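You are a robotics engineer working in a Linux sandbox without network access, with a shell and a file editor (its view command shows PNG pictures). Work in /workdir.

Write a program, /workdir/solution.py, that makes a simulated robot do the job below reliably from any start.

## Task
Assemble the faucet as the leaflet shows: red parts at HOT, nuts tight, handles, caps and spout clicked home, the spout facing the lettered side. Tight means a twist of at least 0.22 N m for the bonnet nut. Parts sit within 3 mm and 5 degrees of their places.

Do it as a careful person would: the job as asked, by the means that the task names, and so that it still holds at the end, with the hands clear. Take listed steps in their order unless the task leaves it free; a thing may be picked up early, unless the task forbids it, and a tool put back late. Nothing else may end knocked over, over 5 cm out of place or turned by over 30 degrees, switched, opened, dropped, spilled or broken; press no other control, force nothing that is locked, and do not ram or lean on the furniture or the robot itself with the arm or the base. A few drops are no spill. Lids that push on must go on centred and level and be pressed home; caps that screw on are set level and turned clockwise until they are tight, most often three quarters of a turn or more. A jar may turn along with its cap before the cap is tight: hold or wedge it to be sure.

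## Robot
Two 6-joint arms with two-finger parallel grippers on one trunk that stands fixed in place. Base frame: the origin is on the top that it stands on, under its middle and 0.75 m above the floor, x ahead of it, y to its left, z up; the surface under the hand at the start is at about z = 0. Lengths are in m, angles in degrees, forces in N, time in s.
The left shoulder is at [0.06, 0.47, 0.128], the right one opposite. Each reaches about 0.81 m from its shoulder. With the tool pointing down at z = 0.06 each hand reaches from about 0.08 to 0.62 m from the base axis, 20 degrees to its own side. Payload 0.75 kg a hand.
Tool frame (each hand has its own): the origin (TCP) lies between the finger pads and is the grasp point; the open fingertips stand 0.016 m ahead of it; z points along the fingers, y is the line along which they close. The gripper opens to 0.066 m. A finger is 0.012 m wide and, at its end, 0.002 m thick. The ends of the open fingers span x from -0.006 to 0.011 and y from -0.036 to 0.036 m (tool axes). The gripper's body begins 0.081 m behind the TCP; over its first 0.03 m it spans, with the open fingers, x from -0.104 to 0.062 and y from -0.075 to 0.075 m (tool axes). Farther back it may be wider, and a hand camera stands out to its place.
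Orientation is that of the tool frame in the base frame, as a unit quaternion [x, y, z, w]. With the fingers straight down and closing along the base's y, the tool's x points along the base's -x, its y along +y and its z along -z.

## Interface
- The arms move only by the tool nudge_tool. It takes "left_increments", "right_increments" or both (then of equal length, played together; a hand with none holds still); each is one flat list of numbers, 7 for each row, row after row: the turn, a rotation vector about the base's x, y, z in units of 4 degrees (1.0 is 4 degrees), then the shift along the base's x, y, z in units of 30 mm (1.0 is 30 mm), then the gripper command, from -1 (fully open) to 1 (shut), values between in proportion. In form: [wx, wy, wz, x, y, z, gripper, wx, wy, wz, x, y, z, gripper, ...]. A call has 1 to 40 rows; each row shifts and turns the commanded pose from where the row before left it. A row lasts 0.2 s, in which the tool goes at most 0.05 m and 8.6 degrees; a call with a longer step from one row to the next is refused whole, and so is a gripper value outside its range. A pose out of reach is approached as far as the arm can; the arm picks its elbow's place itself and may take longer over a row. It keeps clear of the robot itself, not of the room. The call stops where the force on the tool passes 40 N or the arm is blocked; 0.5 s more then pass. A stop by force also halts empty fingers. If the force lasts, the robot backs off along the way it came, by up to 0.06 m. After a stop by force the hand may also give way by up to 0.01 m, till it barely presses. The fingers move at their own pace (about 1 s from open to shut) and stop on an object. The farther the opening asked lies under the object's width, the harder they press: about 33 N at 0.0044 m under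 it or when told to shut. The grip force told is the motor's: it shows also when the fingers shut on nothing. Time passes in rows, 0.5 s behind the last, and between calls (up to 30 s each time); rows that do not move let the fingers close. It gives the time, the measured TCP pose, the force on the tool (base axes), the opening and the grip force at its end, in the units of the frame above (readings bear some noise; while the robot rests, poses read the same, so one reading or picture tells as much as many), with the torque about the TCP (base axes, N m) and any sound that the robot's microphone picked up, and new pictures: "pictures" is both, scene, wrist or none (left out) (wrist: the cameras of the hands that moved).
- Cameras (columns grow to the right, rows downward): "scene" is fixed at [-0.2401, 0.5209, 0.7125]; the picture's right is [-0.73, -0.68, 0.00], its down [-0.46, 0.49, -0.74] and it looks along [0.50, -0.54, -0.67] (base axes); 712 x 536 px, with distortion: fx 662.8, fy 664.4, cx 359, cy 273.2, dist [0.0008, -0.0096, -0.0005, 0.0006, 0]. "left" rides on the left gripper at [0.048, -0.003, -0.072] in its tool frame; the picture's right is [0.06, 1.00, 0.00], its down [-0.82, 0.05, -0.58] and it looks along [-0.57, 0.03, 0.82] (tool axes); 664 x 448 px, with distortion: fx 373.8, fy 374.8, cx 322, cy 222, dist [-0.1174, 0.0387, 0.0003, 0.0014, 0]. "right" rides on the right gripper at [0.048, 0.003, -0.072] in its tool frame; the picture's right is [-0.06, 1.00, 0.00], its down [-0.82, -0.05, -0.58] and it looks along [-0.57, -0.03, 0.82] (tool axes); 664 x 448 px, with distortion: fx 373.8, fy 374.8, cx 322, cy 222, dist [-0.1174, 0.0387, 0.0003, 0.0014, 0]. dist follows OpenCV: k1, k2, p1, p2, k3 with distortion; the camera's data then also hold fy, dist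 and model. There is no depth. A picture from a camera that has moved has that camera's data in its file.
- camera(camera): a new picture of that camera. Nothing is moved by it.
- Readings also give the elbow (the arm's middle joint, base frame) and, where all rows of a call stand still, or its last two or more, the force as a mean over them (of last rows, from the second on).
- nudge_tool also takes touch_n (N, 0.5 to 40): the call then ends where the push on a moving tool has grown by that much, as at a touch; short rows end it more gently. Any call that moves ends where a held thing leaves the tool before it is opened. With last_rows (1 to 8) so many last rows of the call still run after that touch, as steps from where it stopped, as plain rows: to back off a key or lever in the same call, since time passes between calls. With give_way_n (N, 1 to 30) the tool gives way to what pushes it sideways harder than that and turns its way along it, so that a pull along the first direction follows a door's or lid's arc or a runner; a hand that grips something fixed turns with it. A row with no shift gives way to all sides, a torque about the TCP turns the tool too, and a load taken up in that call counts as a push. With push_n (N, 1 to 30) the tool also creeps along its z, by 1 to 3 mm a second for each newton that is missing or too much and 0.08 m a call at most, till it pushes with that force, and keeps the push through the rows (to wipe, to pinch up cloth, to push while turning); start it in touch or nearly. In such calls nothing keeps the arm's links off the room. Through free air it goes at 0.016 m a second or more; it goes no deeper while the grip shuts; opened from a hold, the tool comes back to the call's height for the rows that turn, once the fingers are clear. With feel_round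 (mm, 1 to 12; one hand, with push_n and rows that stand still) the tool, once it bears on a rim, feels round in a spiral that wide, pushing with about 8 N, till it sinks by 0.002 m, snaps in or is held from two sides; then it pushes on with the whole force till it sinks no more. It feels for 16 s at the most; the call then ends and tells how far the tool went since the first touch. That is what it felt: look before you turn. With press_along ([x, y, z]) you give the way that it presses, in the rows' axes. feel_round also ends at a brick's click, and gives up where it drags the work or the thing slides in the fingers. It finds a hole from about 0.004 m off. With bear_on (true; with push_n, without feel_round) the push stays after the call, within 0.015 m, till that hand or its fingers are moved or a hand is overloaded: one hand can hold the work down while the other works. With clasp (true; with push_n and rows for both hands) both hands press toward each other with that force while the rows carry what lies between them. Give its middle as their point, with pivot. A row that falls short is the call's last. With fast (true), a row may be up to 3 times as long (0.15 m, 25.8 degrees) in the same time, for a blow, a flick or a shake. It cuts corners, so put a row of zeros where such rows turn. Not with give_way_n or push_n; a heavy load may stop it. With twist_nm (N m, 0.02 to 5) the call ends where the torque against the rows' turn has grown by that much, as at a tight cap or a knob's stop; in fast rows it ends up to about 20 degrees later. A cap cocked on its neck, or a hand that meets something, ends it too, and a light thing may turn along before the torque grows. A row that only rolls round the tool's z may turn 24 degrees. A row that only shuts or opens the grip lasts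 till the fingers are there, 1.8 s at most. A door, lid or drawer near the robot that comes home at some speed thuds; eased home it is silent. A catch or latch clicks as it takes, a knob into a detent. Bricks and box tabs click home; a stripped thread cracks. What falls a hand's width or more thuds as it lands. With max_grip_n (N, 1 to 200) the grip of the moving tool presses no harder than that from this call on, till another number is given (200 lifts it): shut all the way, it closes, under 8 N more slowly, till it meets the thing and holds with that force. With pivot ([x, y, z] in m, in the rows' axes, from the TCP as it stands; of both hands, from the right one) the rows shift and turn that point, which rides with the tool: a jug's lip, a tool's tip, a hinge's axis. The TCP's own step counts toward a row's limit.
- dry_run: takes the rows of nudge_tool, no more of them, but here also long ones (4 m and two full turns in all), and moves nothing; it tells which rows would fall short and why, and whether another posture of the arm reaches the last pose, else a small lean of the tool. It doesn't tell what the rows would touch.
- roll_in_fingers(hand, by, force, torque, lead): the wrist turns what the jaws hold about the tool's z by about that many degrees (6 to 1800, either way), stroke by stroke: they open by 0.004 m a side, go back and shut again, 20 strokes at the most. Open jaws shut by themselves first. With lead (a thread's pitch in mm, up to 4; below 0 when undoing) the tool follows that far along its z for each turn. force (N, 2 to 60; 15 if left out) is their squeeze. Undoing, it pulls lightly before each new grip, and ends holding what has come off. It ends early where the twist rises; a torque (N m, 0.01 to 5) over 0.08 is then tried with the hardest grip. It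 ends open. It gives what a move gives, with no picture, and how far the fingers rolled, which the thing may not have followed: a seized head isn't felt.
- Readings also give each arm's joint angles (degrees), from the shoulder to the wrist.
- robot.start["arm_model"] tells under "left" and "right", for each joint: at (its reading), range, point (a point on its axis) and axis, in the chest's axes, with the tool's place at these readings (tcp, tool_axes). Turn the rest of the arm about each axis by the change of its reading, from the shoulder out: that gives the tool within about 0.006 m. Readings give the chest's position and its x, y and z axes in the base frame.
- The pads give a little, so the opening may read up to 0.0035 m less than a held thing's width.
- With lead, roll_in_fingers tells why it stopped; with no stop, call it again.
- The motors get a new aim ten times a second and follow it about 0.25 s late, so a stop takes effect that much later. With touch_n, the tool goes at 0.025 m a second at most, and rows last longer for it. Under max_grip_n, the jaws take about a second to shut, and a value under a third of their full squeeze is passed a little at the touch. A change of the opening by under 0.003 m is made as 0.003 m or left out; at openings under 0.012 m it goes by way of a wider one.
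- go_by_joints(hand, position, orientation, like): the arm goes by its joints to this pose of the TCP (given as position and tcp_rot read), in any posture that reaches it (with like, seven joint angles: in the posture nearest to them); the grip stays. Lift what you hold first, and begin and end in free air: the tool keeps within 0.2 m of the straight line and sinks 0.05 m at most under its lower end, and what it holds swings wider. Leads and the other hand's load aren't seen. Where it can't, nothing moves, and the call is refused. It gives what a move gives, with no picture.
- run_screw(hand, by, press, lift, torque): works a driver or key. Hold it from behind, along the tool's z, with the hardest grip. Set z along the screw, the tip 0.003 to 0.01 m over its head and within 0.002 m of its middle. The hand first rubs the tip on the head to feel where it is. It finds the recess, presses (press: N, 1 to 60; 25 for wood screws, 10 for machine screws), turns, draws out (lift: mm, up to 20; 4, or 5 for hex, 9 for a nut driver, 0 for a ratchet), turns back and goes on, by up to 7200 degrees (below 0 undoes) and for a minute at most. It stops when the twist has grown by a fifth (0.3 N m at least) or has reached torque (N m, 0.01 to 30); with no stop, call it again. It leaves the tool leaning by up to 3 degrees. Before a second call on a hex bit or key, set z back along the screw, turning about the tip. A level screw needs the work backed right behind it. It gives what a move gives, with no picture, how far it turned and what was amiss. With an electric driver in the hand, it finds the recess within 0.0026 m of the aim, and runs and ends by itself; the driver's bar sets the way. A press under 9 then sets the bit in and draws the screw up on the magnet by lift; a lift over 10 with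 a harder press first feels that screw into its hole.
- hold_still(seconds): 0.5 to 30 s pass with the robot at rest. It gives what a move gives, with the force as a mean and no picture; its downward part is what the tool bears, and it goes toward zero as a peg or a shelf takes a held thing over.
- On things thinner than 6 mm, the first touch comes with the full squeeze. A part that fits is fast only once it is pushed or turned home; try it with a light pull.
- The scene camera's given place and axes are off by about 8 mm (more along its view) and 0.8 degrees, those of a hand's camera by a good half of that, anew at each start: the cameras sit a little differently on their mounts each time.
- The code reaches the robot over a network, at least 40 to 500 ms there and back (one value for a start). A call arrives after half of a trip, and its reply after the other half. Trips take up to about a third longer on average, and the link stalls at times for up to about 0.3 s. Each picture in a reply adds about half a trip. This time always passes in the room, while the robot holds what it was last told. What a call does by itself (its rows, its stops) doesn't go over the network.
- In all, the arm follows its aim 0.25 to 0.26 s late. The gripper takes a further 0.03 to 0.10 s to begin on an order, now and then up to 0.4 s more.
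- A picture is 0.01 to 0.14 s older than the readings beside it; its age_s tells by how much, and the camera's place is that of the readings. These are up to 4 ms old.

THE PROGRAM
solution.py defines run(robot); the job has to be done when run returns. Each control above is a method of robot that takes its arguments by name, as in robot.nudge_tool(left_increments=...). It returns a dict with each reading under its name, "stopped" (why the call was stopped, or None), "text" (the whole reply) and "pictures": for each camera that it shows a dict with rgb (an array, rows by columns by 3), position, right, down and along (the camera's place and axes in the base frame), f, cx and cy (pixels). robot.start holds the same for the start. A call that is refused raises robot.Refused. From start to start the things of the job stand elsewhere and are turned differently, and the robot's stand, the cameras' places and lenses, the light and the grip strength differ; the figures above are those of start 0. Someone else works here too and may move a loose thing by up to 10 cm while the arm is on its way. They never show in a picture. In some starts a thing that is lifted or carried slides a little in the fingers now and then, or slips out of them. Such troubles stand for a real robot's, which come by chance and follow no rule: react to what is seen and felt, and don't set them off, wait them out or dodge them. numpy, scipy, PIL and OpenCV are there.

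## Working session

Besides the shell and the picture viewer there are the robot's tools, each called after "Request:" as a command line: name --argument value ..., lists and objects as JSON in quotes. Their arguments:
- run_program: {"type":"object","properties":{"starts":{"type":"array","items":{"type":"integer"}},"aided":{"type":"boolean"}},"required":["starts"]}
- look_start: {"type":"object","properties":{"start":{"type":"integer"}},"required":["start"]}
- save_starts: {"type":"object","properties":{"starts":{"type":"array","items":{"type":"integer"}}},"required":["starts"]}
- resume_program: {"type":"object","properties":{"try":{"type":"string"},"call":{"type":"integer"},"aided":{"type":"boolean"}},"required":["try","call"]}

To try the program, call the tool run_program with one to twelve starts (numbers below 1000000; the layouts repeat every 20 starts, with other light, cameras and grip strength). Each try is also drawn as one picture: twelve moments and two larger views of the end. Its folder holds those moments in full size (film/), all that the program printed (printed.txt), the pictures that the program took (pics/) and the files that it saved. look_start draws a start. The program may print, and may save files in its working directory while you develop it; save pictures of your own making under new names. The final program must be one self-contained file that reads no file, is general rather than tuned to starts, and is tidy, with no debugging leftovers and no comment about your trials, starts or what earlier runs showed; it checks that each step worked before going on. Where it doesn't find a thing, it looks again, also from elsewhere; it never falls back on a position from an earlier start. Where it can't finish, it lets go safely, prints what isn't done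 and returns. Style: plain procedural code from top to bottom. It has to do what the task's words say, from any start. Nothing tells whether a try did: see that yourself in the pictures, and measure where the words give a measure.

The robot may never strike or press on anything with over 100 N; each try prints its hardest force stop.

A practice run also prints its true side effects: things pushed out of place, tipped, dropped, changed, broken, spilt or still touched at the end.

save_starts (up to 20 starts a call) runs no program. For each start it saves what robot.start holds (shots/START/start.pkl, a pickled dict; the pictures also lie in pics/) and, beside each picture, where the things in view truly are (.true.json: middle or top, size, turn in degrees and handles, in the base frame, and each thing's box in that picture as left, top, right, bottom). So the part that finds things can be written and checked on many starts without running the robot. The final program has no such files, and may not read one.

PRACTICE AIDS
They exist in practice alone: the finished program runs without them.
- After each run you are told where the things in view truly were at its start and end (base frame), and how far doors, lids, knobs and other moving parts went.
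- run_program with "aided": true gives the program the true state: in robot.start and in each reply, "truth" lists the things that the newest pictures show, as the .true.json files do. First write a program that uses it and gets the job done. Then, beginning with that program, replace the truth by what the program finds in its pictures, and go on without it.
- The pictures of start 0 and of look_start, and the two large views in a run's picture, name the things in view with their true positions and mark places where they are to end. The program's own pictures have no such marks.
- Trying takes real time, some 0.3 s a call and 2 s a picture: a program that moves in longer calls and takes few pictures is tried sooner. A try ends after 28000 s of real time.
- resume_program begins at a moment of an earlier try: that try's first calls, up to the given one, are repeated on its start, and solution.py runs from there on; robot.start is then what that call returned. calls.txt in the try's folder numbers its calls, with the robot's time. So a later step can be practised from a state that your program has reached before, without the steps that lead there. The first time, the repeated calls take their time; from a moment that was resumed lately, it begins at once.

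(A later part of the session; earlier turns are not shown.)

```bash
cd /workdir; cat src/45_parts.py src/50_paths.py src/55_calib.py
```

```text
# ---------------------------------------------------------------- the parts

# A part's frame has its origin in the middle of its foot and z along its axis. Sizes are in mm.
TINT = {"red": (0, -0.95, -0.25), "blue": (0.1, 0, 1), "brass": (0, 0, -1), "chrome": ANY}
KNOB = [(4, 10), (3.7, 17), (6.1, 23.6), (5.9, 25.8), (2.9, 27.8)]
KNOB_HEIGHT = 12.3
SHAPES = {  # turned pieces: material, then (radius, height) from the foot up; a third number marks a crease
    "valve": [("paint", [(8.9, 0), (9.9, 0.9), (9.9, 21.8), (6.7, 21.8), (6.7, 35.8), (5.9, 36.6)]),
              ("brass", [(3.7, 36.6), (3.7, 53.1), (3.1, 53.8)])],
    "nut": [("brass", [(18.7, 0), (18.7, 15.3), (18.2, 16, 1)])],
    "bell": [("chrome", [(24.6, 0), (24.5, 2), (23.6, 3.5), (23.4, 23), (22.2, 26.8), (12.9, 35, 1)])],
    "sleeve": [("chrome", [(21.2, 0), (21.4, 3, 1), (20.2, 4), (20.2, 23, 1), (19.5, 24)])],
    "handle": [("chrome", [(10, 0), (10.2, 20.4, 1)]), ("brass", [(4.7, 20.4), (4.7, 25.2), (4, 26)])],
    "cap": [("paint", [(10.3, 0), (10.2, 10.6), (7.9, 12.4), (4, 13.7)])],
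    "spout": [("chrome", [(18, 21.5), (18, 27, 1), (14, 31, 1), (8, 31), (8, 131)])]}
HOLES = {"nut": [(7.3, 16), (14.5, 0)], "bell": [(7.5, 35), (22, 0)], "sleeve": [(14.3, 24), (14.5, 0)],
         "cap": [(5.6, 0)]}  # radius and height of the dark openings
STACKS = {"valve": [(10, 0, 22), (6.7, 22, 37), (4, 37, 54)], "nut": [(19, 0, 16)], "bell": [(24.5, 0, 35)],
          "sleeve": [(21, 0, 24)], "handle": [(28, 0, 18.5), (5, 18.5, 26)], "cap": [(10.5, 0, 14)], "spout": [(18, 0, 31)]}
SPOUT = [50.0, 131.0, 119.0, 8.0]
AERATOR = [(10.5, 103.5), (10.5, 119.5)]


def spout_line():
    bend, top, outlet, _ = SPOUT
    a = np.radians(np.arange(0, 181, 15))
    return np.r_[[[0, 0, 0]], np.c_[bend - bend * np.cos(a), 0 * a, top + bend * np.sin(a)], [[2 * bend, 0, outlet]]] * MM


def new_part(kind, T, colour=None):
    return SimpleNamespace(kind=kind, colour=colour, pose=T, boss=None, hand=None, clicked=False, done=False)


def turned(T, material, profile, ends=True):
    """A solid of revolution about the z of pose T, with sample points on its rims and flanks."""
    rz = np.array([vertex[:2] for vertex in profile], float) * MM
    along = unit(np.diff(np.r_[[[0, rz[0, 1]]], rz, [[0, rz[-1, 1]]]], axis=0))
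    normals = np.c_[along[:, 1], -along[:, 0]]
    rims, flanks = [np.zeros((0, 11))], [np.zeros((0, 5))]
    for i, (r, z) in enumerate(rz):
        (r1, z1), (r2, z2) = normals[i], normals[i + 1]
        if r1 * z2 - z1 * r2 > 0 and ends:
            a = np.linspace(0, 2 * np.pi, int(10 + 1.7 * r / MM), endpoint=False)
            rims.append(np.c_[np.cos(a), np.sin(a), np.tile([r, z, r1, z1, r2, z2, len(profile[i]) > 2, i, 0], (len(a), 1))])
        if i and z - rz[i - 1, 1] > 1.5 * MM:
            count = int(np.ceil(np.linalg.norm(rz[i] - rz[i - 1]) / (3.5 * MM)))
            share = (np.arange(count)[:, None] + 0.5) / count
            flanks.append(np.c_[rz[i - 1] + share * (rz[i] - rz[i - 1]), np.tile(normals[i], (count, 1)), i - 1 + share])
    return SimpleNamespace(pose=T, back=inverse(T), material=material, rz=rz,
                           rims=np.concatenate(rims), flanks=np.concatenate(flanks))


def build_shapes():
    """The turned pieces of each kind of part."""
    shapes = {kind: [turned(np.eye(4), *piece) for piece in pieces] for kind, pieces in SHAPES.items()}
    for yaw in range(0, 360, 90):
        T = pose(KNOB_HEIGHT * MM * UP, spin(UP, yaw) @ spin([0, 1, 0], 90))
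        shapes["handle"].append(turned(T, "chrome", KNOB))
    shapes["spout"].append(turned(pose([2 * SPOUT[0] * MM, 0, 0]), "chrome", AERATOR))
    line = spout_line()[1:]
    for a, b in zip(line, line[1:]):
        profile = [(SPOUT[3], 0), (SPOUT[3], np.linalg.norm(b - a) / MM)]
        shapes["spout"].append(turned(pose(a, swing(UP, b - a)), "chrome", profile, ends=False))
    return shapes


def piece_edges(piece, eye, colour):
    """Outline and creases of a turned piece as seen from the eye, all in the piece's frame."""
    c, s, r, z, r1, z1, r2, z2, crease = piece.rims.T[:9]
    out, up = c * eye[0] + s * eye[1] - r, eye[2] - z
    first, second = r1 * out + z1 * up > 0, r2 * out + z2 * up > 0
    rims = np.c_[r * c, r * s, z, -s, c, 0 * c, (r1 + r2) * c, (r1 + r2) * s, z1 + z2, np.outer(first != second, colour)]
    edges = [rims[(first != second) | (first & (crease > 0))]]
    r, z, nr, nz = piece.flanks.T[:4]
    cosine = (r - nz * (eye[2] - z) / nr) / (np.hypot(eye[0], eye[1]) + 1e-9)
    r, z, nr, nz, cosine = (x[np.abs(cosine) < 0.95] for x in (r, z, nr, nz, cosine))
    for side in (1, -1):
        a = np.arctan2(eye[1], eye[0]) + side * np.arccos(cosine)
        c, s = np.cos(a), np.sin(a)
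        edges.append(np.c_[r * c, r * s, z, -nz * c, -nz * s, nr, nr * c, nr * s, nz, np.tile(colour, (len(r), 1))])
    return np.concatenate(edges)


def part_edges(kind, colour, eye):
    """The edges of a part that show from the eye, both in the part's frame."""
    edges = []
    for piece in S.shapes[kind]:
        tint = TINT[colour if piece.material == "paint" else piece.material]
        edges.append(carried(piece.pose, piece_edges(piece, apply(piece.back, eye), tint)))
    for radius, height in HOLES.get(kind, []):
        if unit(eye - height * MM * UP)[2] * (1 if height else -1) > 0.2:
            edges.append(ring_edge(height * MM * UP, radius * MM, int(10 + 1.7 * radius), (0.8, 0, 0)))
    edges = np.concatenate(edges)
    rays = edges[:, None, :3] + unit(eye - edges[:, :3])[:, None] * (np.geomspace(1.5, 45, 14) * MM)[:, None]
    hidden = np.zeros(len(edges), bool)
    for piece in S.shapes[kind][:6]:
        x, y, z = apply(piece.back, rays).T
        hidden |= (np.hypot(x, y) < np.interp(z, piece.rz[:, 1], piece.rz[:, 0], 0, 0) - 0.3 * MM).any(0)
    return edges[~hidden]


def match_part(view, part, reach):
    """The part's edges found in the view, with their points in the part's frame."""
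    back = inverse(part.pose)
    edges = part_edges(part.kind, part.colour, apply(back, view.camera[:3, 3]))
    match = match_edges(view, carried(part.pose, edges), reach)
    match.points = apply(back, match.points)
    return match


def fit_part(part, views, reaches, doubt):
    """Move the part onto its edges in the views; doubt is how far it may shift and turn, in base axes."""
    start, stiffness = part.pose, np.asarray(doubt, float) ** -2
    for reach in reaches:
        matches = [match_part(view, part, reach) for view in views]
        for _ in range(3):
            H, g = np.diag(stiffness), stiffness * difference(start, part.pose)
            good = 0
            for view, match in zip(views, matches):
                points = apply(part.pose, match.points)
                r, d, w = misfit(view, match, points, max(0.7, reach / 4))
                J = np.c_[d, np.cross(points - part.pose[:3, 3], d)]
                H, g, good = H + 0.3 * J.T * w @ J, g + 0.3 * J.T * w @ r, good + (match.weight * (np.abs(r) < 1)).sum()
            part.pose = nudged(part.pose, -np.linalg.solve(H, g))
    tried = sum(match.tried for match in matches)
    part.evidence, part.tried = good - 0.35 * tried, tried
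    return good / max(tried, 1)


# ---------------------------------------------------------------- clearance and routes

FINGER_BALLS = np.array([[-2, 1, 13, 3], [7, 1, 13, 3], [-3, 3, 4, 4], [3, 3, 4, 4], [9, 3, 4, 4], [-6, 6, -7, 7],
                         [11, 6, -7, 7], [-10, 11, -22, 10], [14, 11, -22, 10], [-13, 16, -40, 13],
                         [16, 16, -40, 13], [1, 16, -58, 18]]) * MM  # x, y beyond the pad, z, radius
PALM_BALLS = np.array([[x, y, -82, 19] for x in (-13, 9) for y in (-61, -37, -12, 12, 37, 61)]
                      + [[x, y, z, 21] for x, z in ((-97, -112), (-75, -118)) for y in (-9, 9)]
                      + [[50, 0, -78, 15], [-45, 0, -115, 24], [-12, 0, -112, 28], [0, 0, -150, 40],
                         [0, 0, -195, 38]]) * MM
ELBOW_OUT = 0.075  # how far an elbow may lean out beyond its shoulder, where a wall may be


def solid(T, half, corner=0.0):
    """A box with these half sizes whose upright corners are rounded."""
    return np.r_[T[:3, :3].ravel(), T[:3, 3], half, corner]


def rod(a, b, radius):
    a, b = np.asarray(a, float), np.asarray(b, float)
    return solid(pose((a + b) / 2, swing(UP, b - a)), [radius, radius, np.linalg.norm(b - a) / 2], radius)


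def gaps(solids, balls):
    """Distance of each ball from the nearest solid."""
    R, corner = solids[:, :9].reshape(-1, 3, 3), solids[:, 15]
    local = np.abs(balls[:, :3] @ R - solids[:, None, 9:12] @ R) - solids[:, None, 12:15]
    x, y, z = local[..., 0] + corner[:, None], local[..., 1] + corner[:, None], local[..., 2]
    flat = np.hypot(np.maximum(x, 0), np.maximum(y, 0)) + np.minimum(np.maximum(x, y), 0) - corner[:, None]
    return (np.hypot(np.maximum(flat, 0), np.maximum(z, 0)) + np.minimum(np.maximum(flat, z), 0)).min(0) - balls[:, 3]


def part_solids(part):
    solids = [rod(*apply(part.pose, np.outer([low, high], UP) * MM), radius * MM) for radius, low, high in STACKS[part.kind]]
    if part.kind == "spout":
        line = apply(part.pose, spout_line())
        solids += [rod(a, b, 11 * MM) for a, b in zip(line, line[1:])]
    return solids


def part_balls(kind):
    if kind == "spout":
        line = spout_line()
        return np.array([[*p, 0.015] for a, b in zip(line, line[1:]) for p in np.linspace(a, b, 5)])
    return np.array([[0, 0, (low + high) / 2, np.hypot(radius, (high - low) / 2)] for radius, low, high in STACKS[kind]]) * MM


def obstacles(hand=None, without=()):
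    """Solids for all that stands on the table, and for the other arm if a hand is named."""
    solids = [solid(S.body @ pose(BLOCK[2] / 2 * UP), BLOCK * [1, 1, 0.5]),
              solid(S.body @ pose(PLATE / 2 * UP), [0.029, 0.132, PLATE / 2], 0.027),
              rod([0, 0, 0], [0, 0, 0.09], 0.05), rod([0, 0, 0], [0, 0, 0.6], 0.03)]
    solids += [rod(*apply(S.body, [mouth * [1, 1, 0], mouth]), 0.0145) for mouth in BOSS.values()]
    for name, arm in S.arm.items():
        foot = arm.points[0] * [1, 1, 0]
        solids += [rod(foot, foot + 0.02 * UP, 0.105), rod(foot, foot + 0.15 * UP, 0.1)]
        if hand not in (None, name):
            T, joints, _ = forward(name, arm.q + arm.error[:6])
            solids += [rod(joints[1], joints[2], 0.05), rod(joints[2], joints[4], 0.05),
                       solid(T @ pose([-0.025, 0, -0.11]), [0.095, 0.08, 0.13], 0.04)]
    for part in S.parts:
        if part.hand is None and not any(part is other for other in without):
            solids += part_solids(part)
    return np.array(solids + S.scenery)


def hand_balls(opening):
    fingers = FINGER_BALLS + [0, opening / 2, 0, 0]
    return np.r_[fingers, fingers * [1, -1, 1, 1], PALM_BALLS]


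def moved_balls(T, balls):
    return np.c_[apply(T, balls[:, :3]), balls[:, 3]]


def clearance(hand, q, solids):
    """The least distance of the arm, and of what it holds, from the solids and the table."""
    arm = S.arm[hand]
    own = hand_balls(max(arm.width, 0.0))
    if arm.held is not None:
        own = np.r_[own, moved_balls(arm.grip, part_balls(arm.held.kind))]
    T, joints, _ = forward(hand, q + arm.error[:6])
    balls = np.r_[moved_balls(T, own), np.c_[np.linspace(joints[2], joints[4], 7), [0.045] * 7]]
    elbow = ELBOW_OUT + 0.02 - SIDE[hand] * (joints[2, 1] - joints[1, 1])
    return min(gaps(solids, balls).min(), (balls[:, 2] - balls[:, 3]).min() - 0.008, elbow)


def raised(hand, q, height, drift):
    """Joint readings with the tool lifted to this height and shifted by the drift, drawn in as far as the reach requires."""
    T = tool_pose(hand, q)
    if height < T[2, 3] + 0.01:
        return q
    T = shifted(T, [*drift, height - T[2, 3]])
    out = T[:3, 3] - 0.2 * T[:3, 2] - S.arm[hand].points[1]
    excess = np.hypot(*out[:2]) - np.sqrt(max(0.585 ** 2 - out[2] ** 2, 0.01))
    high = posture(hand, shifted(T, -max(excess, 0.0) * unit(out * [1, 1, 0])))
    return q if high is None or np.abs(high - q).max() > np.pi / 2 else high


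def ways(hand, goal, drifts):
    """Paths of joint readings to the goal, each higher than the one before."""
    start = S.arm[hand].q
    far = np.linalg.norm(tool_pose(hand)[:2, 3] - tool_pose(hand, goal)[:2, 3]) > 0.09
    for height in (0.0, 0.1, 0.14, 0.18, 0.22, 0.26, 0.3)[int(far):]:
        first, last = raised(hand, start, height, drifts[0]), raised(hand, goal, height, drifts[1])
        for stops in ([first, last], [first, rest_posture(hand), last])[:1 + (height > 0.25)]:
            legs = [swept(hand, a, b) + [b] for a, b in zip([start] + stops, stops + [goal]) if np.abs(a - b).max() > 1e-6]
            yield sum(legs, [])[:-1] or [goal]


def route(hand, goal):
    """A path to the goal that comes near things only at its ends; None if there is none."""
    solids, ends = obstacles(hand), (S.arm[hand].q, goal)
    rooms = np.array([clearance(hand, q, solids) for q in ends]) - 0.002
    points = np.array([tool_pose(hand, q)[:3, 3] for q in ends])
    for drifts in [np.zeros((2, 2)), *np.random.default_rng(0).uniform(-0.1, 0.1, (10, 2, 2))]:
        passable = []
        for path in ways(hand, goal, drifts):
            room = np.array([clearance(hand, q, solids) for q in path])
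            away = np.linalg.norm(np.array([tool_pose(hand, q)[None, :3, 3] for q in path]) - points, axis=2)
            lack = (np.minimum((rooms + 0.4 * away).min(1), 0.03) - room).max()
            if lack <= 0:
                return path
            if room.min() > min(*rooms, 0.006):
                passable.append((lack + 2e-4 * len(path), path))
        if passable:
            return min(passable, key=lambda way: way[0])[1]
    return None


def travel(hand, T):
    """Bring the tool to T through free air."""
    goal = posture(hand, T)
    path = None if goal is None else route(hand, goal)
    if path is None:
        raise Trouble("the %s arm has no free way" % hand)
    play(hand, path)


def rest_pose(hand):
    return pose([0.33, 0.35 * SIDE[hand], 0.3], facing(0))


def rest_posture(hand):
    return posture(hand, rest_pose(hand))


def park(hand):
    if np.linalg.norm(tool_pose(hand)[:3, 3] - rest_pose(hand)[:3, 3]) > 0.04:
        travel(hand, rest_pose(hand))


def view_pose(hand, target, yaw, pitch, distance, off=20.0):
    """Tool pose from which the camera sees the target that far away, off degrees from the fingers' line."""
    R = facing(yaw, pitch)
    return pose(target - R @ (S.arm[hand].mount[:3, 3] + distance * spin([0, -1, 0], off)[:, 2]), R)


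def free_posture(hand, T, solids, room=0.02):
    """Joint readings for T if the arm has that much room there, else None."""
    q = posture(hand, T)
    return q if q is not None and clearance(hand, q, solids) >= room else None


def look_at(hand, target, yaw, distance, pitch=0.0, turns=(0, 25, -25, 50, -50)):
    """A picture of the target from about this direction; None if the arm has no room for one."""
    solids = obstacles(hand)
    for turn in turns:
        for lean in (0, 10, -10, 20, -20, 30, -30, 40):
            T = view_pose(hand, target, yaw + turn, pitch + lean, distance)
            goal = free_posture(hand, T, solids, 0.015)
            if goal is not None and route(hand, goal) is not None:
                travel(hand, T)
                return look(hand)
    return None


# ---------------------------------------------------------------- getting to know the robot and the table

def calibrate():
    """Find the body and work out each arm's joint offsets and camera mount from views of it."""
    for hand in HANDS:
        park(hand)
    for hand in HANDS:
        calibrate_fingers(look(hand))
        for x, y in ((0.25, 0.07), (0.33, 0.07), (0.18, 0.07), (0.25, 0.2), (0.35, 0.2)):
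            T = view_pose(hand, np.array([x, y * SIDE[hand], 0.04]), 0, 0, 0.29, 14)
            if posture(hand, T) is not None:
                travel(hand, T)
                if calibrate_body(look(hand)):
                    break
        else:
            raise Trouble("the %s camera does not find the faucet body" % hand)
        S.scenery = [solid(S.body @ pose([x, y, 0.1]), half) for x, y, half in (
            (0, 0.4, [0.4, 0.2, 0.1]), (0, -0.4, [0.4, 0.2, 0.1]), (0.38, 0, [0.2, 0.4, 0.17]))]
        for yaw, pitch, distance in ((-60, -15, 0.21), (-35, 15, 0.18), (35, 15, 0.18), (60, -15, 0.21), (-140, 0, 0.2)):
            for along, lean in ((0.07, 0), (0.1, 0), (0.1, 10), (0.1, -10)):
                T = view_pose(hand, apply(S.body, [-0.01, along * SIDE[hand], 0.05]), yaw * SIDE[hand], pitch + lean, distance)
                if free_posture(hand, T, obstacles(hand), 0.01) is not None:
                    travel(hand, T)
                    calibrate_body(look(hand))
                    break
        park(hand)
    refine_calibration()


def begin(robot):
    S.robot = robot
    S.arm = {hand: load_arm(robot.start, hand) for hand in HANDS}
    S.calibration, S.body, S.body_seen = [], pose([0.3, 0, 0]), False
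    S.shapes, S.last_seen, S.phantoms, S.spoilt, S.attempt = build_shapes(), None, [], [], []
    S.parts, S.scenery = [], [solid(pose([0.5, 0, 0.1]), [0.4, 0.7, 0.1])]
    take_readings(robot.start)
    for hand in HANDS:
        S.arm[hand].lead = leads(hand, S.arm[hand].q)[0]
```

```bash
cd /workdir; cat src/30_see.py src/60_find.py
```

```text
# ---------------------------------------------------------------- pictures and edges

ANY = (0.0, 0.0, 0.0)  # an edge whose colours on either side are not known
FINGER = np.array([[-1.39, -0.07, 16.36], [6.0, -0.07, 16.35], [-25.48, 6.73, -50.05],
                   [8.54, 1.85, 16.0], [16.06, 18.78, -21.79]]) * MM


def project(view, points):
    """Pixels at which the view's camera sees points of the base frame."""
    X = (np.asarray(points) - view.camera[:3, 3]) @ view.camera[:3, :3]
    depth = np.maximum(X[..., 2], 1e-3)
    x, y = X[..., 0] / depth, X[..., 1] / depth
    k1, k2, p1, p2, k3 = view.dist
    r = np.minimum(x * x + y * y, 2.0)
    gain = 1 + r * (k1 + r * (k2 + r * k3))
    x, y = x * gain + 2 * p1 * x * y + p2 * (r + 2 * x * x), y * gain + p1 * (r + 2 * y * y) + 2 * p2 * x * y
    return np.stack([view.K[0, 0] * x + view.K[0, 2], view.K[1, 1] * y + view.K[1, 2]], -1)


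def on_level(view, pixels, z):
    """Where the rays through these pixels meet the level z."""
    flat = cv2.undistortPointsIter(np.asarray(pixels, float).reshape(-1, 1, 2), view.K, view.dist,
                                   None, None, (3, 20, 1e-7)).reshape(-1, 2)
    rays = np.c_[flat, np.ones(len(flat))] @ view.camera[:3, :3].T
    return view.camera[:3, 3] + rays * ((z - view.camera[2, 3]) / np.minimum(rays[:, 2], -1e-3))[:, None]


def sample(image, pixels):
    grid = pixels.reshape(len(pixels), -1, 2).astype(np.float32)
    values = cv2.remap(image, grid[..., 0], grid[..., 1], cv2.INTER_LINEAR, borderMode=cv2.BORDER_REPLICATE)
    return values.reshape(pixels.shape[:-1] + image.shape[2:])


def in_sight(view, pixels):
    """Which pixels lie in the picture and are not covered by the fingers or what they hold."""
    rows, columns = view.covered.shape
    u = np.clip(np.rint(pixels[..., 0]).astype(int), 0, columns - 1)
    v = np.clip(np.rint(pixels[..., 1]).astype(int), 0, rows - 1)
    return view.covered[v, u] == 0


def place_camera(view):
    """Set the view's camera pose and the fingers' outline from the present calibration."""
    view.tool = tool_pose(view.hand, view.q)
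    view.camera = view.tool @ camera_mount(view.hand)
    view.covered = np.full(view.lab.shape[:2], 255, np.uint8)
    view.covered[4:-4, 4:-4] = 0
    tip, corner, inner, outer_tip, outer = FINGER
    beyond = outer + 0.45 * (outer - outer_tip)
    outline = np.array([inner + 0.3 * (inner - tip), tip, corner, outer_tip, beyond,
                        [0.021, 0.06, -0.043], [0.0, 0.06, -0.075]])
    dense = np.concatenate([np.linspace(a, b, 12) for a, b in zip(outline, np.roll(outline, -1, 0))])
    for side in (1, -1):
        pixels = project(view, apply(view.tool, (dense + [0, view.width / 2, 0]) * [1, side, 1]))
        polygon = [np.rint(np.clip(pixels, -2000, 2000)).astype(np.int32)]
        cv2.fillPoly(view.covered, polygon, 255)
        cv2.polylines(view.covered, polygon, True, 255, 7)
    return view


def make_view(hand, picture):
    smooth = cv2.GaussianBlur(picture["rgb"].astype(np.float32) / 255, (0, 0), 0.8)
    K = np.array([[picture["f"], 0, picture["cx"]], [0, picture["fy"], picture["cy"]], [0, 0, 1]])
    arm = S.arm[hand]
    return place_camera(SimpleNamespace(hand=hand, q=arm.q.copy(), width=arm.width, K=K,
                                        dist=np.array(picture["dist"], float),
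                                        lab=cv2.cvtColor(smooth, cv2.COLOR_RGB2Lab)))


def look(hand):
    """A new picture from a hand's camera, taken at rest."""
    reply = stay(hand, pictures="wrist")
    pictures = reply["pictures"] if hand in reply["pictures"] else S.robot.camera(camera=hand)["pictures"]
    return make_view(hand, pictures[hand])


def line_edge(a, b, count, outward, colour):
    """Rows of [point, tangent, outward direction, change of Lab colour going outward] along a line."""
    a, b = np.array(a, float), np.array(b, float)
    points = a + ((np.arange(count) + 0.5) / count)[:, None] * (b - a)
    return np.c_[points, np.tile([*unit(b - a), *outward, *colour], (count, 1))]


def ring_edge(centre, radius, count, colour):
    """The same round a level circle."""
    a = np.arange(count) * 2 * np.pi / count
    out = np.c_[np.cos(a), np.sin(a), 0 * a]
    return np.c_[centre + radius * out, -out[:, 1], out[:, 0], 0 * a, out, np.tile(colour, (count, 1))]


def carried(T, edges):
    R = T[:3, :3].T
    return np.c_[apply(T, edges[:, :3]), edges[:, 3:6] @ R, edges[:, 6:9] @ R, edges[:, 9:]]


def edge_pixels(view, edges):
    """Pixels of edge points and their outward normals in the picture."""
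    pixels = project(view, edges[:, :3])
    along = unit(project(view, edges[:, :3] + 1e-4 * edges[:, 3:6]) - pixels)
    normals = np.c_[-along[:, 1], along[:, 0]]
    outward = project(view, edges[:, :3] + 1e-4 * edges[:, 6:9]) - pixels
    return pixels, normals * np.where((outward * normals).sum(1) < 0, -1, 1)[:, None]


def match_edges(view, edges, reach, masked=True):
    """Look for each edge point along its normal, up to reach pixels away."""
    pixels, normals = edge_pixels(view, edges)
    rows, columns = view.covered.shape
    inside = (pixels > 4).all(1) & (pixels < [columns - 5, rows - 5]).all(1)
    seen = in_sight(view, pixels) if masked else inside
    edges, pixels, normals = edges[seen], pixels[seen], normals[seen]
    if len(edges) == 0:
        return SimpleNamespace(points=np.zeros((0, 3)), pixels=pixels, normals=normals, weight=np.zeros(0), tried=0)
    s = np.arange(-reach - 1, reach + 1.01, 0.5)
    along = np.c_[-normals[:, 1], normals[:, 0]]
    grid = (pixels[:, None, None] + s[None, :, None, None] * normals[:, None, None]
            + np.array([-1.0, 0.0, 1.0])[None, None, :, None] * along[:, None, None])
    profile = sample(view.lab, grid).mean(2)
    change, s = profile[:, 2:] - profile[:, :-2], s[1:-1]
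    colour = edges[:, None, 9:]
    strength = np.where(colour.any(2), (change * colour).sum(2), np.linalg.norm(change, axis=2))
    a, b, c = strength[:, :-2], strength[:, 1:-1], strength[:, 2:]
    merit = np.where((b >= a) & (b >= c), np.sqrt(np.maximum(b, 0)), 0) * np.exp(-0.7 * (s[1:-1] / reach) ** 2)
    k, i = merit.argmax(1), np.arange(len(edges))
    a, b, c = a[i, k], b[i, k], c[i, k]
    offset = s[k + 1] + 0.25 * (a - c) / np.minimum(a - 2 * b + c, -1e-6)
    found = pixels + np.clip(offset, -reach, reach)[:, None] * normals
    good = (merit[i, k] > 0) & (b > 1.2) & (in_sight(view, found) | (not masked))
    return SimpleNamespace(points=edges[good, :3], pixels=found[good], normals=normals[good],
                           weight=np.minimum(b[good] / 4, 1.0), tried=len(edges))


def misfit(view, match, points, scale):
    """Distances in pixels of points from their edges, the gradients of these, and robust weights."""
    pixels = project(view, points)
    residual = ((pixels - match.pixels) * match.normals).sum(1)
    moved = project(view, points[None] + 1e-5 * np.eye(3)[:, None])
    gradient = ((moved - pixels) * match.normals).sum(2).T / 1e-5
    return residual, gradient, match.weight / (1 + (residual / scale) ** 2)


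# ---------------------------------------------------------------- finding things on the table

BOARD = np.array([0.13, 0.12, 0.004])  # half sizes of a parts board
HOLDER = np.array([0.0895, 0.072, 0.0])  # where the spout stands on the trim board
MIDDLE = {"valve": 18, "nut": 8, "bell": 17, "sleeve": 12, "handle": 13, "cap": 6, "spout": 26}  # mm up each part's axis
USUAL = {"valve": 0.57, "nut": 0.68, "bell": 0.42, "sleeve": 0.45, "handle": 0.38, "cap": 0.72, "spout": 0.35}  # score of a true fit
SURE = {"valve": 0.35, "nut": 0.4, "bell": 0.35, "sleeve": 0.35, "handle": 0.3, "cap": 0.4, "spout": 0.3}  # least share of edges from near by
KIT = ([(kind, colour) for kind in ("valve", "cap") for colour in ("red", "blue")]
       + 2 * [("nut", None), ("bell", None), ("handle", None)] + [("sleeve", None), ("spout", None)])
COMPASS = [(np.cos(a), np.sin(a)) for a in np.arange(16) * np.pi / 8]
LEAFLET = (0.21, 0.277, 17.0)  # half width, length up its face, lean


def square_grid(reach, step):
    ticks = np.arange(-reach, reach + step / 2, step)
    return np.array([[x, y, 0.0] for x in ticks for y in ticks])


def scan(views, outline, poses, offsets, gap):
    """Slide an outline, in each of its poses, over the views; gives (score, pose) pairs, the best first."""
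    results = []
    for T in poses:
        total, count, size = np.zeros(len(offsets)), np.zeros(len(offsets)), 1
        for view in views:
            edges = carried(T, outline(apply(inverse(T), view.camera[:3, 3])))
            pixels, step = project(view, edges[:, None, :3] + offsets), gap * edge_pixels(view, edges)[1][:, None]
            across, along = (sample(view.lab, pixels + d) - sample(view.lab, pixels - d) for d in (step, step[..., ::-1] * [-1, 1]))
            colour, seen, size = edges[:, None, 9:], in_sight(view, pixels), len(edges)
            strength = np.where(colour.any(2), (across * colour).sum(2), np.linalg.norm(across, axis=2))
            total += (np.clip((strength - np.linalg.norm(along, axis=2)) / 8, 0, 1) * seen).sum(0)
            count += seen.sum(0)
        score = total / (count + 0.3 * size)
        results.append((score.max(), shifted(T, offsets[score.argmax()])))
    return sorted(results, key=lambda result: -result[0])


def find_outline(views, edges, guess, reach):
    """The pose of a large thing that stands within reach of the guess, and how well it fits."""
    for turn, reach, step, gap in ((24, reach, 0.008, 5), (4, 0.012, 0.002, 2)):
        poses = [guess @ pose([0, 0, 0], spin(UP, yaw)) for yaw in np.linspace(-turn, turn, 13)]
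        score, guess = scan(views, lambda eye: edges, poses, square_grid(reach, step), gap)[0]
    return score, guess


def find_scenery(views):
    """Place the two boards, the spout's holder and the leaflet."""
    x, y, z = BOARD
    corners = np.array([[x, y, 2 * z], [-x, y, 2 * z], [-x, -y, 2 * z], [x, -y, 2 * z]])
    rim = np.concatenate([line_edge(a, b, 12, unit((a + b) * [1, 1, 0]), (0, 0, 0.7))
                          for a, b in zip(corners, np.roll(corners, -1, 0))])
    boards = [find_outline([view for view in views if view.hand == hand], rim,
                           S.body @ pose([0.02, 0.3 * SIDE[hand], 0]), 0.1) for hand in HANDS]
    half, length, lean = LEAFLET
    face = pose([0, 0, 0], spin([0, 1, 0], lean))
    rim = [line_edge((0, -half, 0), (0, half, 0), 24, (0, 0, -1), (-0.4, 0, 0.6))]
    rim += [line_edge((0, side * half, 0), (0, side * half, 0.15), 12, (0, side, 0), (-0.4, 0, 0.6)) for side in (1, -1)]
    leaflet = find_outline(views, carried(face, np.concatenate(rim)), S.body @ pose([0.2, 0.02, 0]), 0.14)
    S.boards = np.array([solid(T @ pose(z * UP), BOARD) for _, T in boards])
    S.holder = boards[1][1] @ pose(HOLDER)
    S.scenery = [solid(S.holder @ pose(0.015 * UP), [0.023, 0.023, 0.015]),
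                 solid(leaflet[1] @ face @ pose([0.145, 0, length / 2]), [0.15, half + 0.003, length / 2 + 0.02])]
    return min(score for score, _ in boards + [leaflet])


def oddness(view):
    """How far each pixel stands out from its surroundings: as red, as blue, and in any way."""
    packed = np.clip(view.lab * [2, 1, 1] + [0, 128, 128], 0, 255).astype(np.uint8)
    around = (cv2.medianBlur(packed, 81) - np.float32([0, 128, 128])) / np.float32([2, 1, 1])
    a, b = view.lab[..., 1], view.lab[..., 2]
    maps = np.dstack([(a - 0.5 * np.abs(b) - 10) / 12, (-b - 6) / 10, (np.linalg.norm(view.lab - around, axis=2) - 6) / 14])
    return cv2.GaussianBlur(np.clip(maps, 0, 1).astype(np.float32), (0, 0), 2.0)


def open_views(views, point, solids):
    """The views in which a point shows with nothing large in front of it, the nearest first."""
    views = [view for view in views if in_sight(view, project(view, point + square_grid(0.008, 0.016))).all()
             and gaps(solids, np.c_[np.linspace(point, view.camera[:3, 3], 40)[3:], np.zeros(37)]).min() > 0]
    views.sort(key=lambda view: np.linalg.norm(view.camera[:3, 3] - point))
    return [view for view in views if view.hand == views[0].hand][:4]


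def candidates(views, solids):
    """Places on the table that stand out in the views, each with its colour, the strongest first."""
    x, y = np.mgrid[0.02:0.66:0.004, -0.68:0.68:0.004]
    across, along, _ = np.abs(apply(inverse(S.body), np.dstack([x, y, 0 * x]))).transpose(2, 0, 1)
    points = np.dstack([x, y, 0.018 + ((across < BLOCK[0]) & (along < BLOCK[1])) * np.where(across < 0.03, PLATE, BLOCK[2])])
    total, count = np.zeros(x.shape + (3,)), np.zeros(x.shape)
    for view in views:
        pixels = project(view, points)
        distance = np.linalg.norm(points - view.camera[:3, 3], axis=2)
        ahead = (points - view.camera[:3, 3]) @ view.camera[:3, 2] > 0.6 * distance
        weight = in_sight(view, pixels) * ahead * (0.35 / np.maximum(distance, 0.3)) ** 4
        view.odd = oddness(view)
        total += sample(view.odd, pixels) * weight[..., None]
        count += weight
    free = gaps(solids, np.c_[points.reshape(-1, 3), np.zeros(x.size)]).reshape(x.shape) > 0.004
    free &= np.hypot(x - S.arm["left"].points[1, 0], np.abs(y) - S.arm["left"].points[1, 1]) < 0.68
    found = []
    for k, (colour, blur) in enumerate((("red", 1.2), ("blue", 1.2), (None, 3.0))):
        level = cv2.GaussianBlur(total[..., k] / (count + 0.2) * free, (0, 0), blur)
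        peaks = (level == cv2.dilate(level, np.ones((11, 11)))) & (level > 0.12)
        found += sorted(((level[i, j], colour, points[i, j]) for i, j in np.argwhere(peaks)), key=lambda c: -c[0])[:30]
    return found


def hull_points(kind, T):
    return np.concatenate([apply(T @ piece.pose, [[r * c, r * s, z] for r, z in piece.rz for c, s in COMPASS])
                           for piece in S.shapes[kind]])


def lowest(kind, T):
    return hull_points(kind, T)[:, 2].min()


def board_gap(points):
    """Level distance of points from the nearest board, below zero over one."""
    return gaps(S.boards * ([1] * 14 + [99, 1]), np.c_[points, np.zeros(len(points))])


def grounded(part):
    """The part's pose, with a small gap to the table or a board put down to the camera."""
    points = hull_points(part.kind, part.pose)
    gap = (points[:, 2] - 2 * BOARD[2] * (board_gap(points) < -0.002)).min()
    return shifted(part.pose, -gap * UP) if gap < 0.009 else part.pose


def attitudes(kind, upright):
    """The ways in which a part may rest: upright, or else leaning, lying and upside down."""
    if kind == "spout":
        return [spin(UP, yaw) @ spin([1, 0, 0], roll) for yaw in range(0, 360, 10) for roll in (88, -88)]
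    rolls = [spin(UP, yaw) for yaw in (range(0, 90, 15 if upright else 30) if kind == "handle" else [0])]
    tilts = [(0, 1)] if upright else [(20, 8), (40, 12), (90, 18), (160, 8), (180, 1)]
    return [spin(UP, yaw) @ spin([0, 1, 0], tilt) @ roll
            for tilt, count in tilts for yaw in np.arange(count) * 360 / count for roll in rolls]


def middle(part):
    return apply(part.pose, MIDDLE[part.kind] * MM * UP)


def overlap(view, part):
    """How much the part's place stands out and how plain its surroundings are, from 0 to 1."""
    edges = part_edges(part.kind, part.colour, apply(inverse(part.pose), view.camera[:3, 3]))
    if part.colour:
        edges = edges[(edges[:, 9:] == TINT[part.colour]).all(1)]
    hull = [cv2.convexHull(np.clip(project(view, apply(part.pose, edges[:, :3])), -2000, 2000).astype(np.int32))]
    inside = cv2.fillPoly(np.zeros_like(view.covered), hull, 1)
    around = cv2.polylines(inside.copy(), hull, True, 1, 30) - inside
    odd, free = view.odd[..., ("red", "blue", None).index(part.colour)], view.covered == 0
    inner, outer = ((odd * mask)[free].sum() / (mask[free].sum() + 1.0) for mask in (inside, around))
    return np.sqrt(inner) * (1 - outer)


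def resting(kind, point, upright):
    """Poses in which a part rests on the table with its middle over the point."""
    poses = [pose(point - R[:, 2] * MIDDLE[kind] * MM, R) for R in attitudes(kind, upright)]
    return [shifted(T, (point[2] - 0.014 - lowest(kind, T)) * UP) for T in poses]


def best_fit(kind, colour, poses, views, reaches):
    """The best of the fits from these poses; standing level and the right way up count as more likely."""
    fits = []
    for T in poses:
        part = new_part(kind, T, colour)
        part.share = fit_part(part, views, reaches, [0.01, 0.01, 0.004, 0.25, 0.25, 0.25])
        fits.append(part)
        axis = part.pose[:3, 2]
        if abs(axis[2]) > 0.75 and kind != "spout":
            centre, R = middle(part), swing(axis, np.sign(axis[2]) * UP) @ part.pose[:3, :3]
            level = new_part(kind, pose(centre - R[:, 2] * MIDDLE[kind] * MM, R), colour)
            level.share = fit_part(level, views, reaches[-3:], [0.01, 0.01, 0.004, 1e-3, 1e-3, 0.25])
            level.evidence += 0.12 * abs(level.evidence)
            fits.append(level)
    return max(fits, key=lambda part: part.evidence * (0.7 if part.pose[2, 2] < -0.5 and kind == "sleeve" else 1))


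def try_part(kind, colour, poses, views, reach):
    """The best fit of this kind of part within reach of any of the poses, with its score."""
    ranked = scan(views, lambda eye: part_edges(kind, colour, eye)[::2], poses, square_grid(reach, 0.003), 2)
    starts = ranked[:2 + min(len(poses) // 12, 3)] + [fit for fit in ranked if abs(fit[1][2, 2]) > 0.99][:2 * bool(colour)]
    part = best_fit(kind, colour, [T for _, T in starts], views, (6, 4, 3, 3, 2))
    part.score = part.share * min(part.tried / 70, 1) * np.mean([overlap(view, part) for view in views]) / USUAL[kind]
    part.score *= 0.55 ** sum(other.kind == kind and np.linalg.norm(middle(other) - middle(part)) < 0.02 for other in S.phantoms)
    return part


def likelihood(part):
    """A fit's score, lowered where a part would seldom be found that way."""
    astray = board_gap([middle(part)])[0] > 0.03
    return part.score * (0.85 if astray else 1) * (0.85 if part.pose[2, 2] < 0.9 else 1)


def taken(point):
    """Whether a known part is at this point."""
    return any(gaps(np.array(part_solids(part)), np.array([[*point, 0.0]]))[0] < 0.006 for part in S.parts)


def missing():
    """Kind and colour of each part whose place is not known."""
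    kit = list(KIT)
    for part in S.parts:
        kit.remove((part.kind, part.colour))
    return kit


def find_parts(views):
    """Add the missing parts that show in the views to the known ones."""
    solids, fits = obstacles(without=[part for part in S.parts if part.boss is None]), []
    places = [(colour, point, open_views(views, point, solids)) for _, colour, point in candidates(views, solids)]
    if ("spout", None) in missing():
        poses = [S.holder @ pose(0.009 * UP, spin(UP, yaw) @ spin([0, 1, 0], 2)) for yaw in range(0, 360, 6)]
        fits.append(try_part("spout", None, poses, [view for view in views if view.hand == "right"][-8:], 0.003))
    for colours, ways, least in ((("red", "blue"), (True, False), 0.6), ((None,), (True,), 0.65), ((None,), (False,), 0.55)):
        for colour, point, seen in [place for place in places if place[0] in colours and place[2] and not taken(place[1])][:20]:
            for kind, own in sorted(set(missing()), key=str):
                if own == colour and (kind, ways) != ("spout", (True,)):
                    poses = [T for upright in ways for T in resting(kind, point, upright)]
                    fits.append(try_part(kind, colour, poses, seen, 0.027 if kind in ("bell", "spout") else 0.015))
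        for part in sorted(fits, key=likelihood, reverse=True):
            if part.score > least and (part.kind, part.colour) in missing() and not taken(middle(part)):
                S.parts.append(part)
    return fits  #dev
```

```bash
cd /workdir; cat solution_dev.py; cat devrun.py; cat offline.py; cat sum.sh seg.sh c.sh m.sh
```

```text
import sys; sys.path.insert(0,'/workdir')
from devrun import *
def run(robot):
    guarded(P.run,Logged(robot))
"""dev harness: logging wrapper + checkpoints"""
import sys,os,pickle,time,copy,traceback
sys.path.insert(0,'/workdir')
import numpy as np
import prog as P
from prog import *
np.set_printoptions(precision=2,suppress=True,linewidth=170)
class Logged:
    def __init__(s,robot):
        s.robot=robot; s.start=robot.start; s.Refused=robot.Refused; s.n=0; s.truth=robot.start.get('truth'); s.tag=''
        os.makedirs('rec',exist_ok=True); s.f=open('log.pkl','wb'); s.txt=open('dev.txt','w'); s.last=robot.start; s.all={}
        s.rec('start',{},robot.start)
    def say(s,*a):
        print(f'[{s.n} t{s.last.get("t",0):.0f}]',*a,file=s.txt,flush=True)
    def rec(s,name,kw,r):
        d={k:v for k,v in r.items() if k!='pictures'}; d.update(call=name,kw=kw,n=s.n,tag=s.tag)
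        if 't' in r: s.last=r
        if r.get('truth'): s.truth=r['truth']
        if r.get('pictures'):
            extra={}
            if hasattr(S,'arm'): extra=dict(errors={h:a.error.copy() for h,a in S.arm.items()},body=getattr(S,'body',None))
            base=d if 't' in r else dict({k:v for k,v in s.last.items() if k!='pictures'},**d)
            pickle.dump(dict(base,pictures=r['pictures'],**extra),open(f'rec/{s.n:04d}.pkl','wb'))
        pickle.dump(d,s.f); s.f.flush()
        if name!='start' and (r.get('stopped') or r.get('heard')):
            s.say('   >>',name,str(r.get('stopped'))[:90],r.get('heard'))
    def __getattr__(s,name):
        f=getattr(s.robot,name)
        def call(**kw):
            r=f(**kw); s.n+=1; s.rec(name,kw,r); return r
        return call
def checkpoint(name):
    r=S.robot; d={k:v for k,v in vars(S).items() if k not in('robot','reply')}
    if 'calibration' in d: d['calibration']=[]
    pickle.dump(dict(state=d,n=r.n,t=r.last['t'],truth=r.truth),open(f'ck_{name}.pkl','wb')); r.say('CHECKPOINT',name,r.n)
def restore(robot,run,name):
    c=pickle.load(open(f'/workdir/runs/{run}/ck_{name}.pkl','rb')); vars(S).update(c['state']); S.robot=Logged(robot); S.robot.n=c['n']
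    S.robot.truth=S.robot.truth or c['truth']
    S.robot.say('restored',run,name,c['t'],robot.start.get('t'))
    take_readings(robot.start)
    return S.robot
def things(name,r=None):
    return [t for t in (r or S.robot.truth) if t['name']==name]
def calib_str():
    return ' | '.join(f"{h[0]} {np.degrees(a.error[:6]).round(1)} {(a.error[6:9]*1e3).round(1)} {np.degrees(a.error[9:]).round(1)}" for h,a in S.arm.items())+f" body {(S.body[:2,3]*1e3).round(1)} {heading(S.body[:3,0]):.2f}"
def err(hand,T):
    d=difference(T,tool_pose(hand)); return np.r_[d[:3]*1e3,np.degrees(d[3:])].round(2)
def readlog(run):
    out=[]
    with open(f'/workdir/runs/{run}/log.pkl','rb') as f:
        while True:
            try: out.append(pickle.load(f))
            except EOFError: return out
KIND={'hot valve':('valve','red'),'cold valve':('valve','blue'),'bonnet nut':('nut',None),'bell cover':('bell',None),'spout sleeve':('sleeve',None),'cross handle':('handle',None),'hot index cap':('cap','red'),'cold index cap':('cap','blue'),'gooseneck spout':('spout',None)}
def gauge(truth):
    """transform taking true base coords to calibrated coords, from the body"""
    b=things('faucet body',truth)[0]; return S.body@inverse(pose([*b['centre'][:2],0],spin(UP,b['yaw']+90)))
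def truth_parts(truth,G=np.eye(4)):
    out=[]
    for t in truth:
        if t['name'] in KIND and 'size' in t:
            k,c=KIND[t['name']]; c0=np.array(t['centre'])
            if k=='spout':
                R=spin(UP,t['yaw']-90); T=pose(c0-R@[0.0465,0,0.095],R)
            else:
                R=spin(UP,t['yaw'])@spin([0,1,0],t['tilt']); T=pose(c0-R[:,2]*t['size'][2]/2,R)
            p=new_part(k,G@T,c); p.truth=t; p.centre=apply(G,c0); out.append(p)
    return out
def truth_leaflet(truth):
    L=things('faucet leaflet',truth)
    if not L: return [solid(S.body@pose([0.38,0,0.1]),[0.2,0.33,0.17])]
    L=L[0]; F=pose([*L['centre'][:2],0],spin(UP,L['yaw']+90))@pose([-0.0965,0,0],spin([0,1,0],17))
    return [solid(F@pose([0.05,0,0.14]),[0.05,0.21,0.14])]
def ft(hand):
    r=S.reply; return f"F{np.round(r[hand+'_contact_force'],1)} M{np.round(r[hand+'_ft_torque'],2)} w{r[hand+'_grip_width']*1e3:.1f} g{r[hand+'_grip_force']}"
def dpose(A,B):
    d=difference(A,B); return np.r_[d[:3]*1e3,np.degrees(d[3:])].round(2)
def find(kind,colour=None,k=0): return [p for p in S.parts if p.kind==kind and p.colour==colour][k]
def snap(name,v,pts=(),gamma=.8): cv2.imwrite(name+'.png',show(v,pts,gamma=gamma))
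def show(v,pts=(),gamma=1):
    im=(255*cv2.cvtColor(v.lab,cv2.COLOR_Lab2BGR).clip(0,1)**gamma).astype(np.uint8)
    for k,Q in enumerate(pts):
        for u,w in Q:
            if abs(u)<3000 and abs(w)<3000: cv2.circle(im,(int(round(u)),int(round(w))),1,((0,255,0),(255,0,255),(255,255,0))[k%3],-1)
    return im[::-1,::-1].copy()
def outline(v,kind,colour,T): return project(v,apply(T,part_edges(kind,colour,apply(inverse(T),v.camera[:3,3]))[:,:3]))
def held_outline(v,hand):
    a=S.arm[hand]; return outline(v,a.held.kind,a.held.colour,v.tool@a.grip)
def body_outline(v): return project(v,apply(S.body,body_edges(apply(inverse(S.body),v.camera[:3,3]))[:,:3]))
def say(*a): S.robot.say(*a)
def shot(name,v,pts=()):
    os.makedirs('shots',exist_ok=True); cv2.imwrite(f'shots/{S.robot.n:04d}_{len(os.listdir("shots")):03d}_{name}.jpg',show(v,pts,gamma=.8))
def true_of(part,near):
    T=S.robot.truth
    if not T or not things('faucet body',T): return None
    c=[q for q in truth_parts(T,gauge(T)) if (q.kind,q.colour)==(part.kind,part.colour)]
    return min(c,key=lambda q:np.linalg.norm(q.centre-near)) if c else None
def centre_of(kind,T): return apply(T,[0.0465,0,0.095]) if kind=='spout' else apply(T,STACKS[kind][-1][2]/2*MM*UP)
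def held_truth(hand,G):
    p=S.arm[hand].held; T=tool_pose(hand)@G; c=centre_of(p.kind,T); q=true_of(p,c)
    return '' if q is None else f"TRUTH d{((q.centre-c)*1e3).round(1)} tilt {q.truth['tilt']} vs {angle(T[:3,2],UP):.0f}"
def seat_truth(p):
    c=centre_of(p.kind,seat_pose(p.kind,p.boss)); q=true_of(p,c)
    return '' if q is None else f"TRUTH d{((q.centre-c)*1e3).round(1)} tilt {q.truth['tilt']} yaw {q.truth['yaw']-things('faucet body')[0]['yaw']}"
def pose_truth(p):
    c=centre_of(p.kind,p.pose); q=true_of(p,c)
    return '' if q is None else f"TRUTH d{((q.centre-c)*1e3).round(1)} tilt {q.truth['tilt']}"
def where():
    tb=sys.exc_info()[2]; loc=[]
    for fr,_ in traceback.walk_tb(tb): loc.append((fr.f_code.co_name,{k:v for k,v in fr.f_locals.items() if isinstance(v,(str,float,int,np.ndarray)) or k in('part','move')}))
    d={k:v for k,v in vars(S).items() if k not in('robot','reply')}; d['calibration']=[]
    pickle.dump(dict(state=d,n=S.robot.n,t=S.robot.last['t'],truth=S.robot.truth,frames=loc),open(f'ck_tr{S.robot.n}.pkl','wb'))
    return ' < '.join(f.name for f in traceback.extract_tb(sys.exc_info()[2])[::-1][:6])
for _n in 'where pose_truth say shot err ft dpose outline held_outline body_outline checkpoint calib_str held_truth seat_truth'.split(): setattr(P,_n,globals()[_n])
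def guarded(f,*a):
    try: f(*a)
    except Exception: say(traceback.format_exc())
import pickle,glob,numpy as np,cv2,time
import prog as P
from prog import *
from tools_mosaic import mosaic
np.set_printoptions(precision=2,suppress=True,linewidth=170)
def recs(run): return [dict(pickle.load(open(f,'rb')),file=f) for f in sorted(glob.glob(f'/workdir/runs/{run}/rec/*.pkl'))]
def init(start):
    S.arm={h:load_arm(start,h) for h in HANDS}; take_readings(start); S.calibration=[]; S.body=np.eye(4); S.body_seen=False; S.parts=[]
def viewof(d,h=None):
    h=h or [k for k in d['pictures'] if k!='scene'][0]
    take_readings(d); v=make_view(h,d['pictures'][h]); v.rgb=d['pictures'][h]['rgb']; return v
def show(v,pts=(),scale=1,box=None,cols=((0,255,0),(0,0,255),(255,0,255),(255,255,0)),gamma=1):
    rgb=v.rgb if hasattr(v,'rgb') else (cv2.cvtColor(v.lab,cv2.COLOR_Lab2RGB)*255).astype(np.uint8)
    im=(255*(rgb[...,::-1]/255.)**gamma).astype(np.uint8); x0=y0=0
    if box is not None:
        x0,y0=int(box[0]-box[2]),int(box[1]-box[2]); im=cv2.warpAffine(im,np.float32([[1,0,-x0],[0,1,-y0]]),(2*int(box[2]),2*int(box[2])))
    im=cv2.resize(im,None,fx=scale,fy=scale,interpolation=cv2.INTER_CUBIC)
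    for k,Q in enumerate(pts):
        for u,w in Q:
            if abs(u)<3000 and abs(w)<3000: cv2.circle(im,(int(round((u-x0+.5)*scale-.5)),int(round((w-y0+.5)*scale-.5))),1,cols[k%len(cols)],-1)
    return im[::-1,::-1].copy()
def calib_str():
    return ' | '.join(f"{h[0]} {np.degrees(a.error[:6]).round(1)} {(a.error[6:9]*1e3).round(1)} {np.degrees(a.error[9:]).round(1)}" for h,a in S.arm.items())+f" body {(S.body[:2,3]*1e3).round(1)} {heading(S.body[:3,0]):.2f}"
from devrun import truth_parts, things, readlog, KIND
def loadrun(run):
    R=recs(run); init(R[0]); S.parts=[]; S.scenery=[]; S.shapes=build_shapes()
    return R
def view(d,h=None):
    for k in HANDS: S.arm[k].error=d['errors'][k].copy()
    S.body=d['body']
    v=viewof(d,h); v.n=d['n']; v.tag=d['tag']; return v
def crop(v,c,size,out=260,pts=(),gamma=.8):
    px=project(v,c); dist=np.linalg.norm(c-v.camera[:3,3]); r=max(8,int(size/dist*374/2))
    return cv2.resize(show(v,pts,out/(2*r),(px[0],px[1],r),gamma=gamma),(out,out))
def outline_px(v,p):
    e=part_edges(p.kind,p.colour,apply(inverse(p.pose),v.camera[:3,3])); return project(v,apply(p.pose,e[:,:3]))
def side(v,p,x=(-32,32),z=(-6,60),k=7,gamma=.8):
    """rectified side view on the plane through the axis, mm grid"""
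    ax=p.pose[:3,2]; u=unit(np.cross(ax,v.camera[:3,3]-p.pose[:3,3]))
    X,Z=np.meshgrid(np.arange(x[0],x[1],1/k),np.arange(z[1],z[0],-1/k))
    px=project(v,p.pose[:3,3]+(X[...,None]*u+Z[...,None]*ax)*MM); g=px.astype(np.float32)
    im=cv2.remap(v.rgb[...,::-1].copy(),g[...,0],g[...,1],cv2.INTER_CUBIC); im=(255*(im/255.)**gamma).astype(np.uint8)
    for a in range(-200,201,5):
        for b in range(-200,301,5): cv2.circle(im,(int((a-x[0])*k),int((z[1]-b)*k)),2 if a%10==0 and b%10==0 else 1,(0,255,0) if a and b else (0,0,255),-1)
    return im
from devrun import gauge
def load(run):
    R=loadrun(run); D=[d for d in R if d['tag']=='survey']; V=[view(d) for d in D]
    T={}
    for d in R:
        for t in d.get('truth') or []:
            if 'centre' in t: T[(t['name'],tuple(np.round(t['centre'],2)))]=t
    return V,list(T.values())
def recal(run,extra=True):
    R=loadrun(run); seen=set(); V=[]
    for d in R[1:]:
        h=[k for k in d['pictures'] if k!='scene'][0]; v=viewof(d,h); v.n=d['n']
        if d['tag']=='survey': V.append(v); continue
        if h not in seen: calibrate_fingers(v); seen.add(h)
        else: calibrate_body(v)
    refine_calibration()
    if extra:
        ok=[calibrate_body(place_camera(v)) for v in V]; refine_calibration()
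    for v in V: place_camera(v)
    T={}
    for d in R:
        for t in d.get('truth') or []:
            if 'centre' in t: T[(t['name'],tuple(np.round(t['centre'],2)))]=t
    return V,list(T.values())
#!/bin/bash
# summary of a batch: ./sum.sh 025 [pattern]
for d in runs/$1_*; do echo "== $d"; grep -E "${2:-TROUBLE|RESULT|STUCK|LOOSE|END|Traceback|Error|missing|>>}" $d/dev.txt | grep -v "changed by as much\|rose to the torque\|None snap" | sed 's/  */ /g; s/\[ /[/g' | cut -c1-${3:-170}; done
#!/bin/bash
# ./seg.sh run from to
awk -v a=$2 -v b=$3 '{n=substr($1,2)+0; if(n>=a && n<=b) print}' runs/$1/dev.txt | sed 's/  */ /g; s/\[ /[/g; s/ t[0-9]*\]//' | cut -c1-${4:-175}
#!/bin/bash
A="$*" python3 - < /workdir/tmp/calls.py | sed 's/  */ /g; s/\[ /[/g; s/ nudge//'
#!/bin/bash
# ./m.sh cols scale run:file ...
python3 - "$@" <<'PY'
import sys,glob
sys.path.insert(0,'/workdir')
from tools_mosaic import mosaic
fs=[];lb=[]
for a in sys.argv[3:]:
    r,p=a.split(':'); g=sorted(glob.glob(f'/workdir/runs/{r}/{p}' if '/' in p or p.endswith('png') else f'/workdir/runs/{r}/shots/{p}*')); fs+=g; lb+=[r[4:]+' '+x.split('/')[-1][:16] for x in g]
mosaic(fs,int(sys.argv[1]),'/workdir/tmp/a.png',float(sys.argv[2]),lb)
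PY
```

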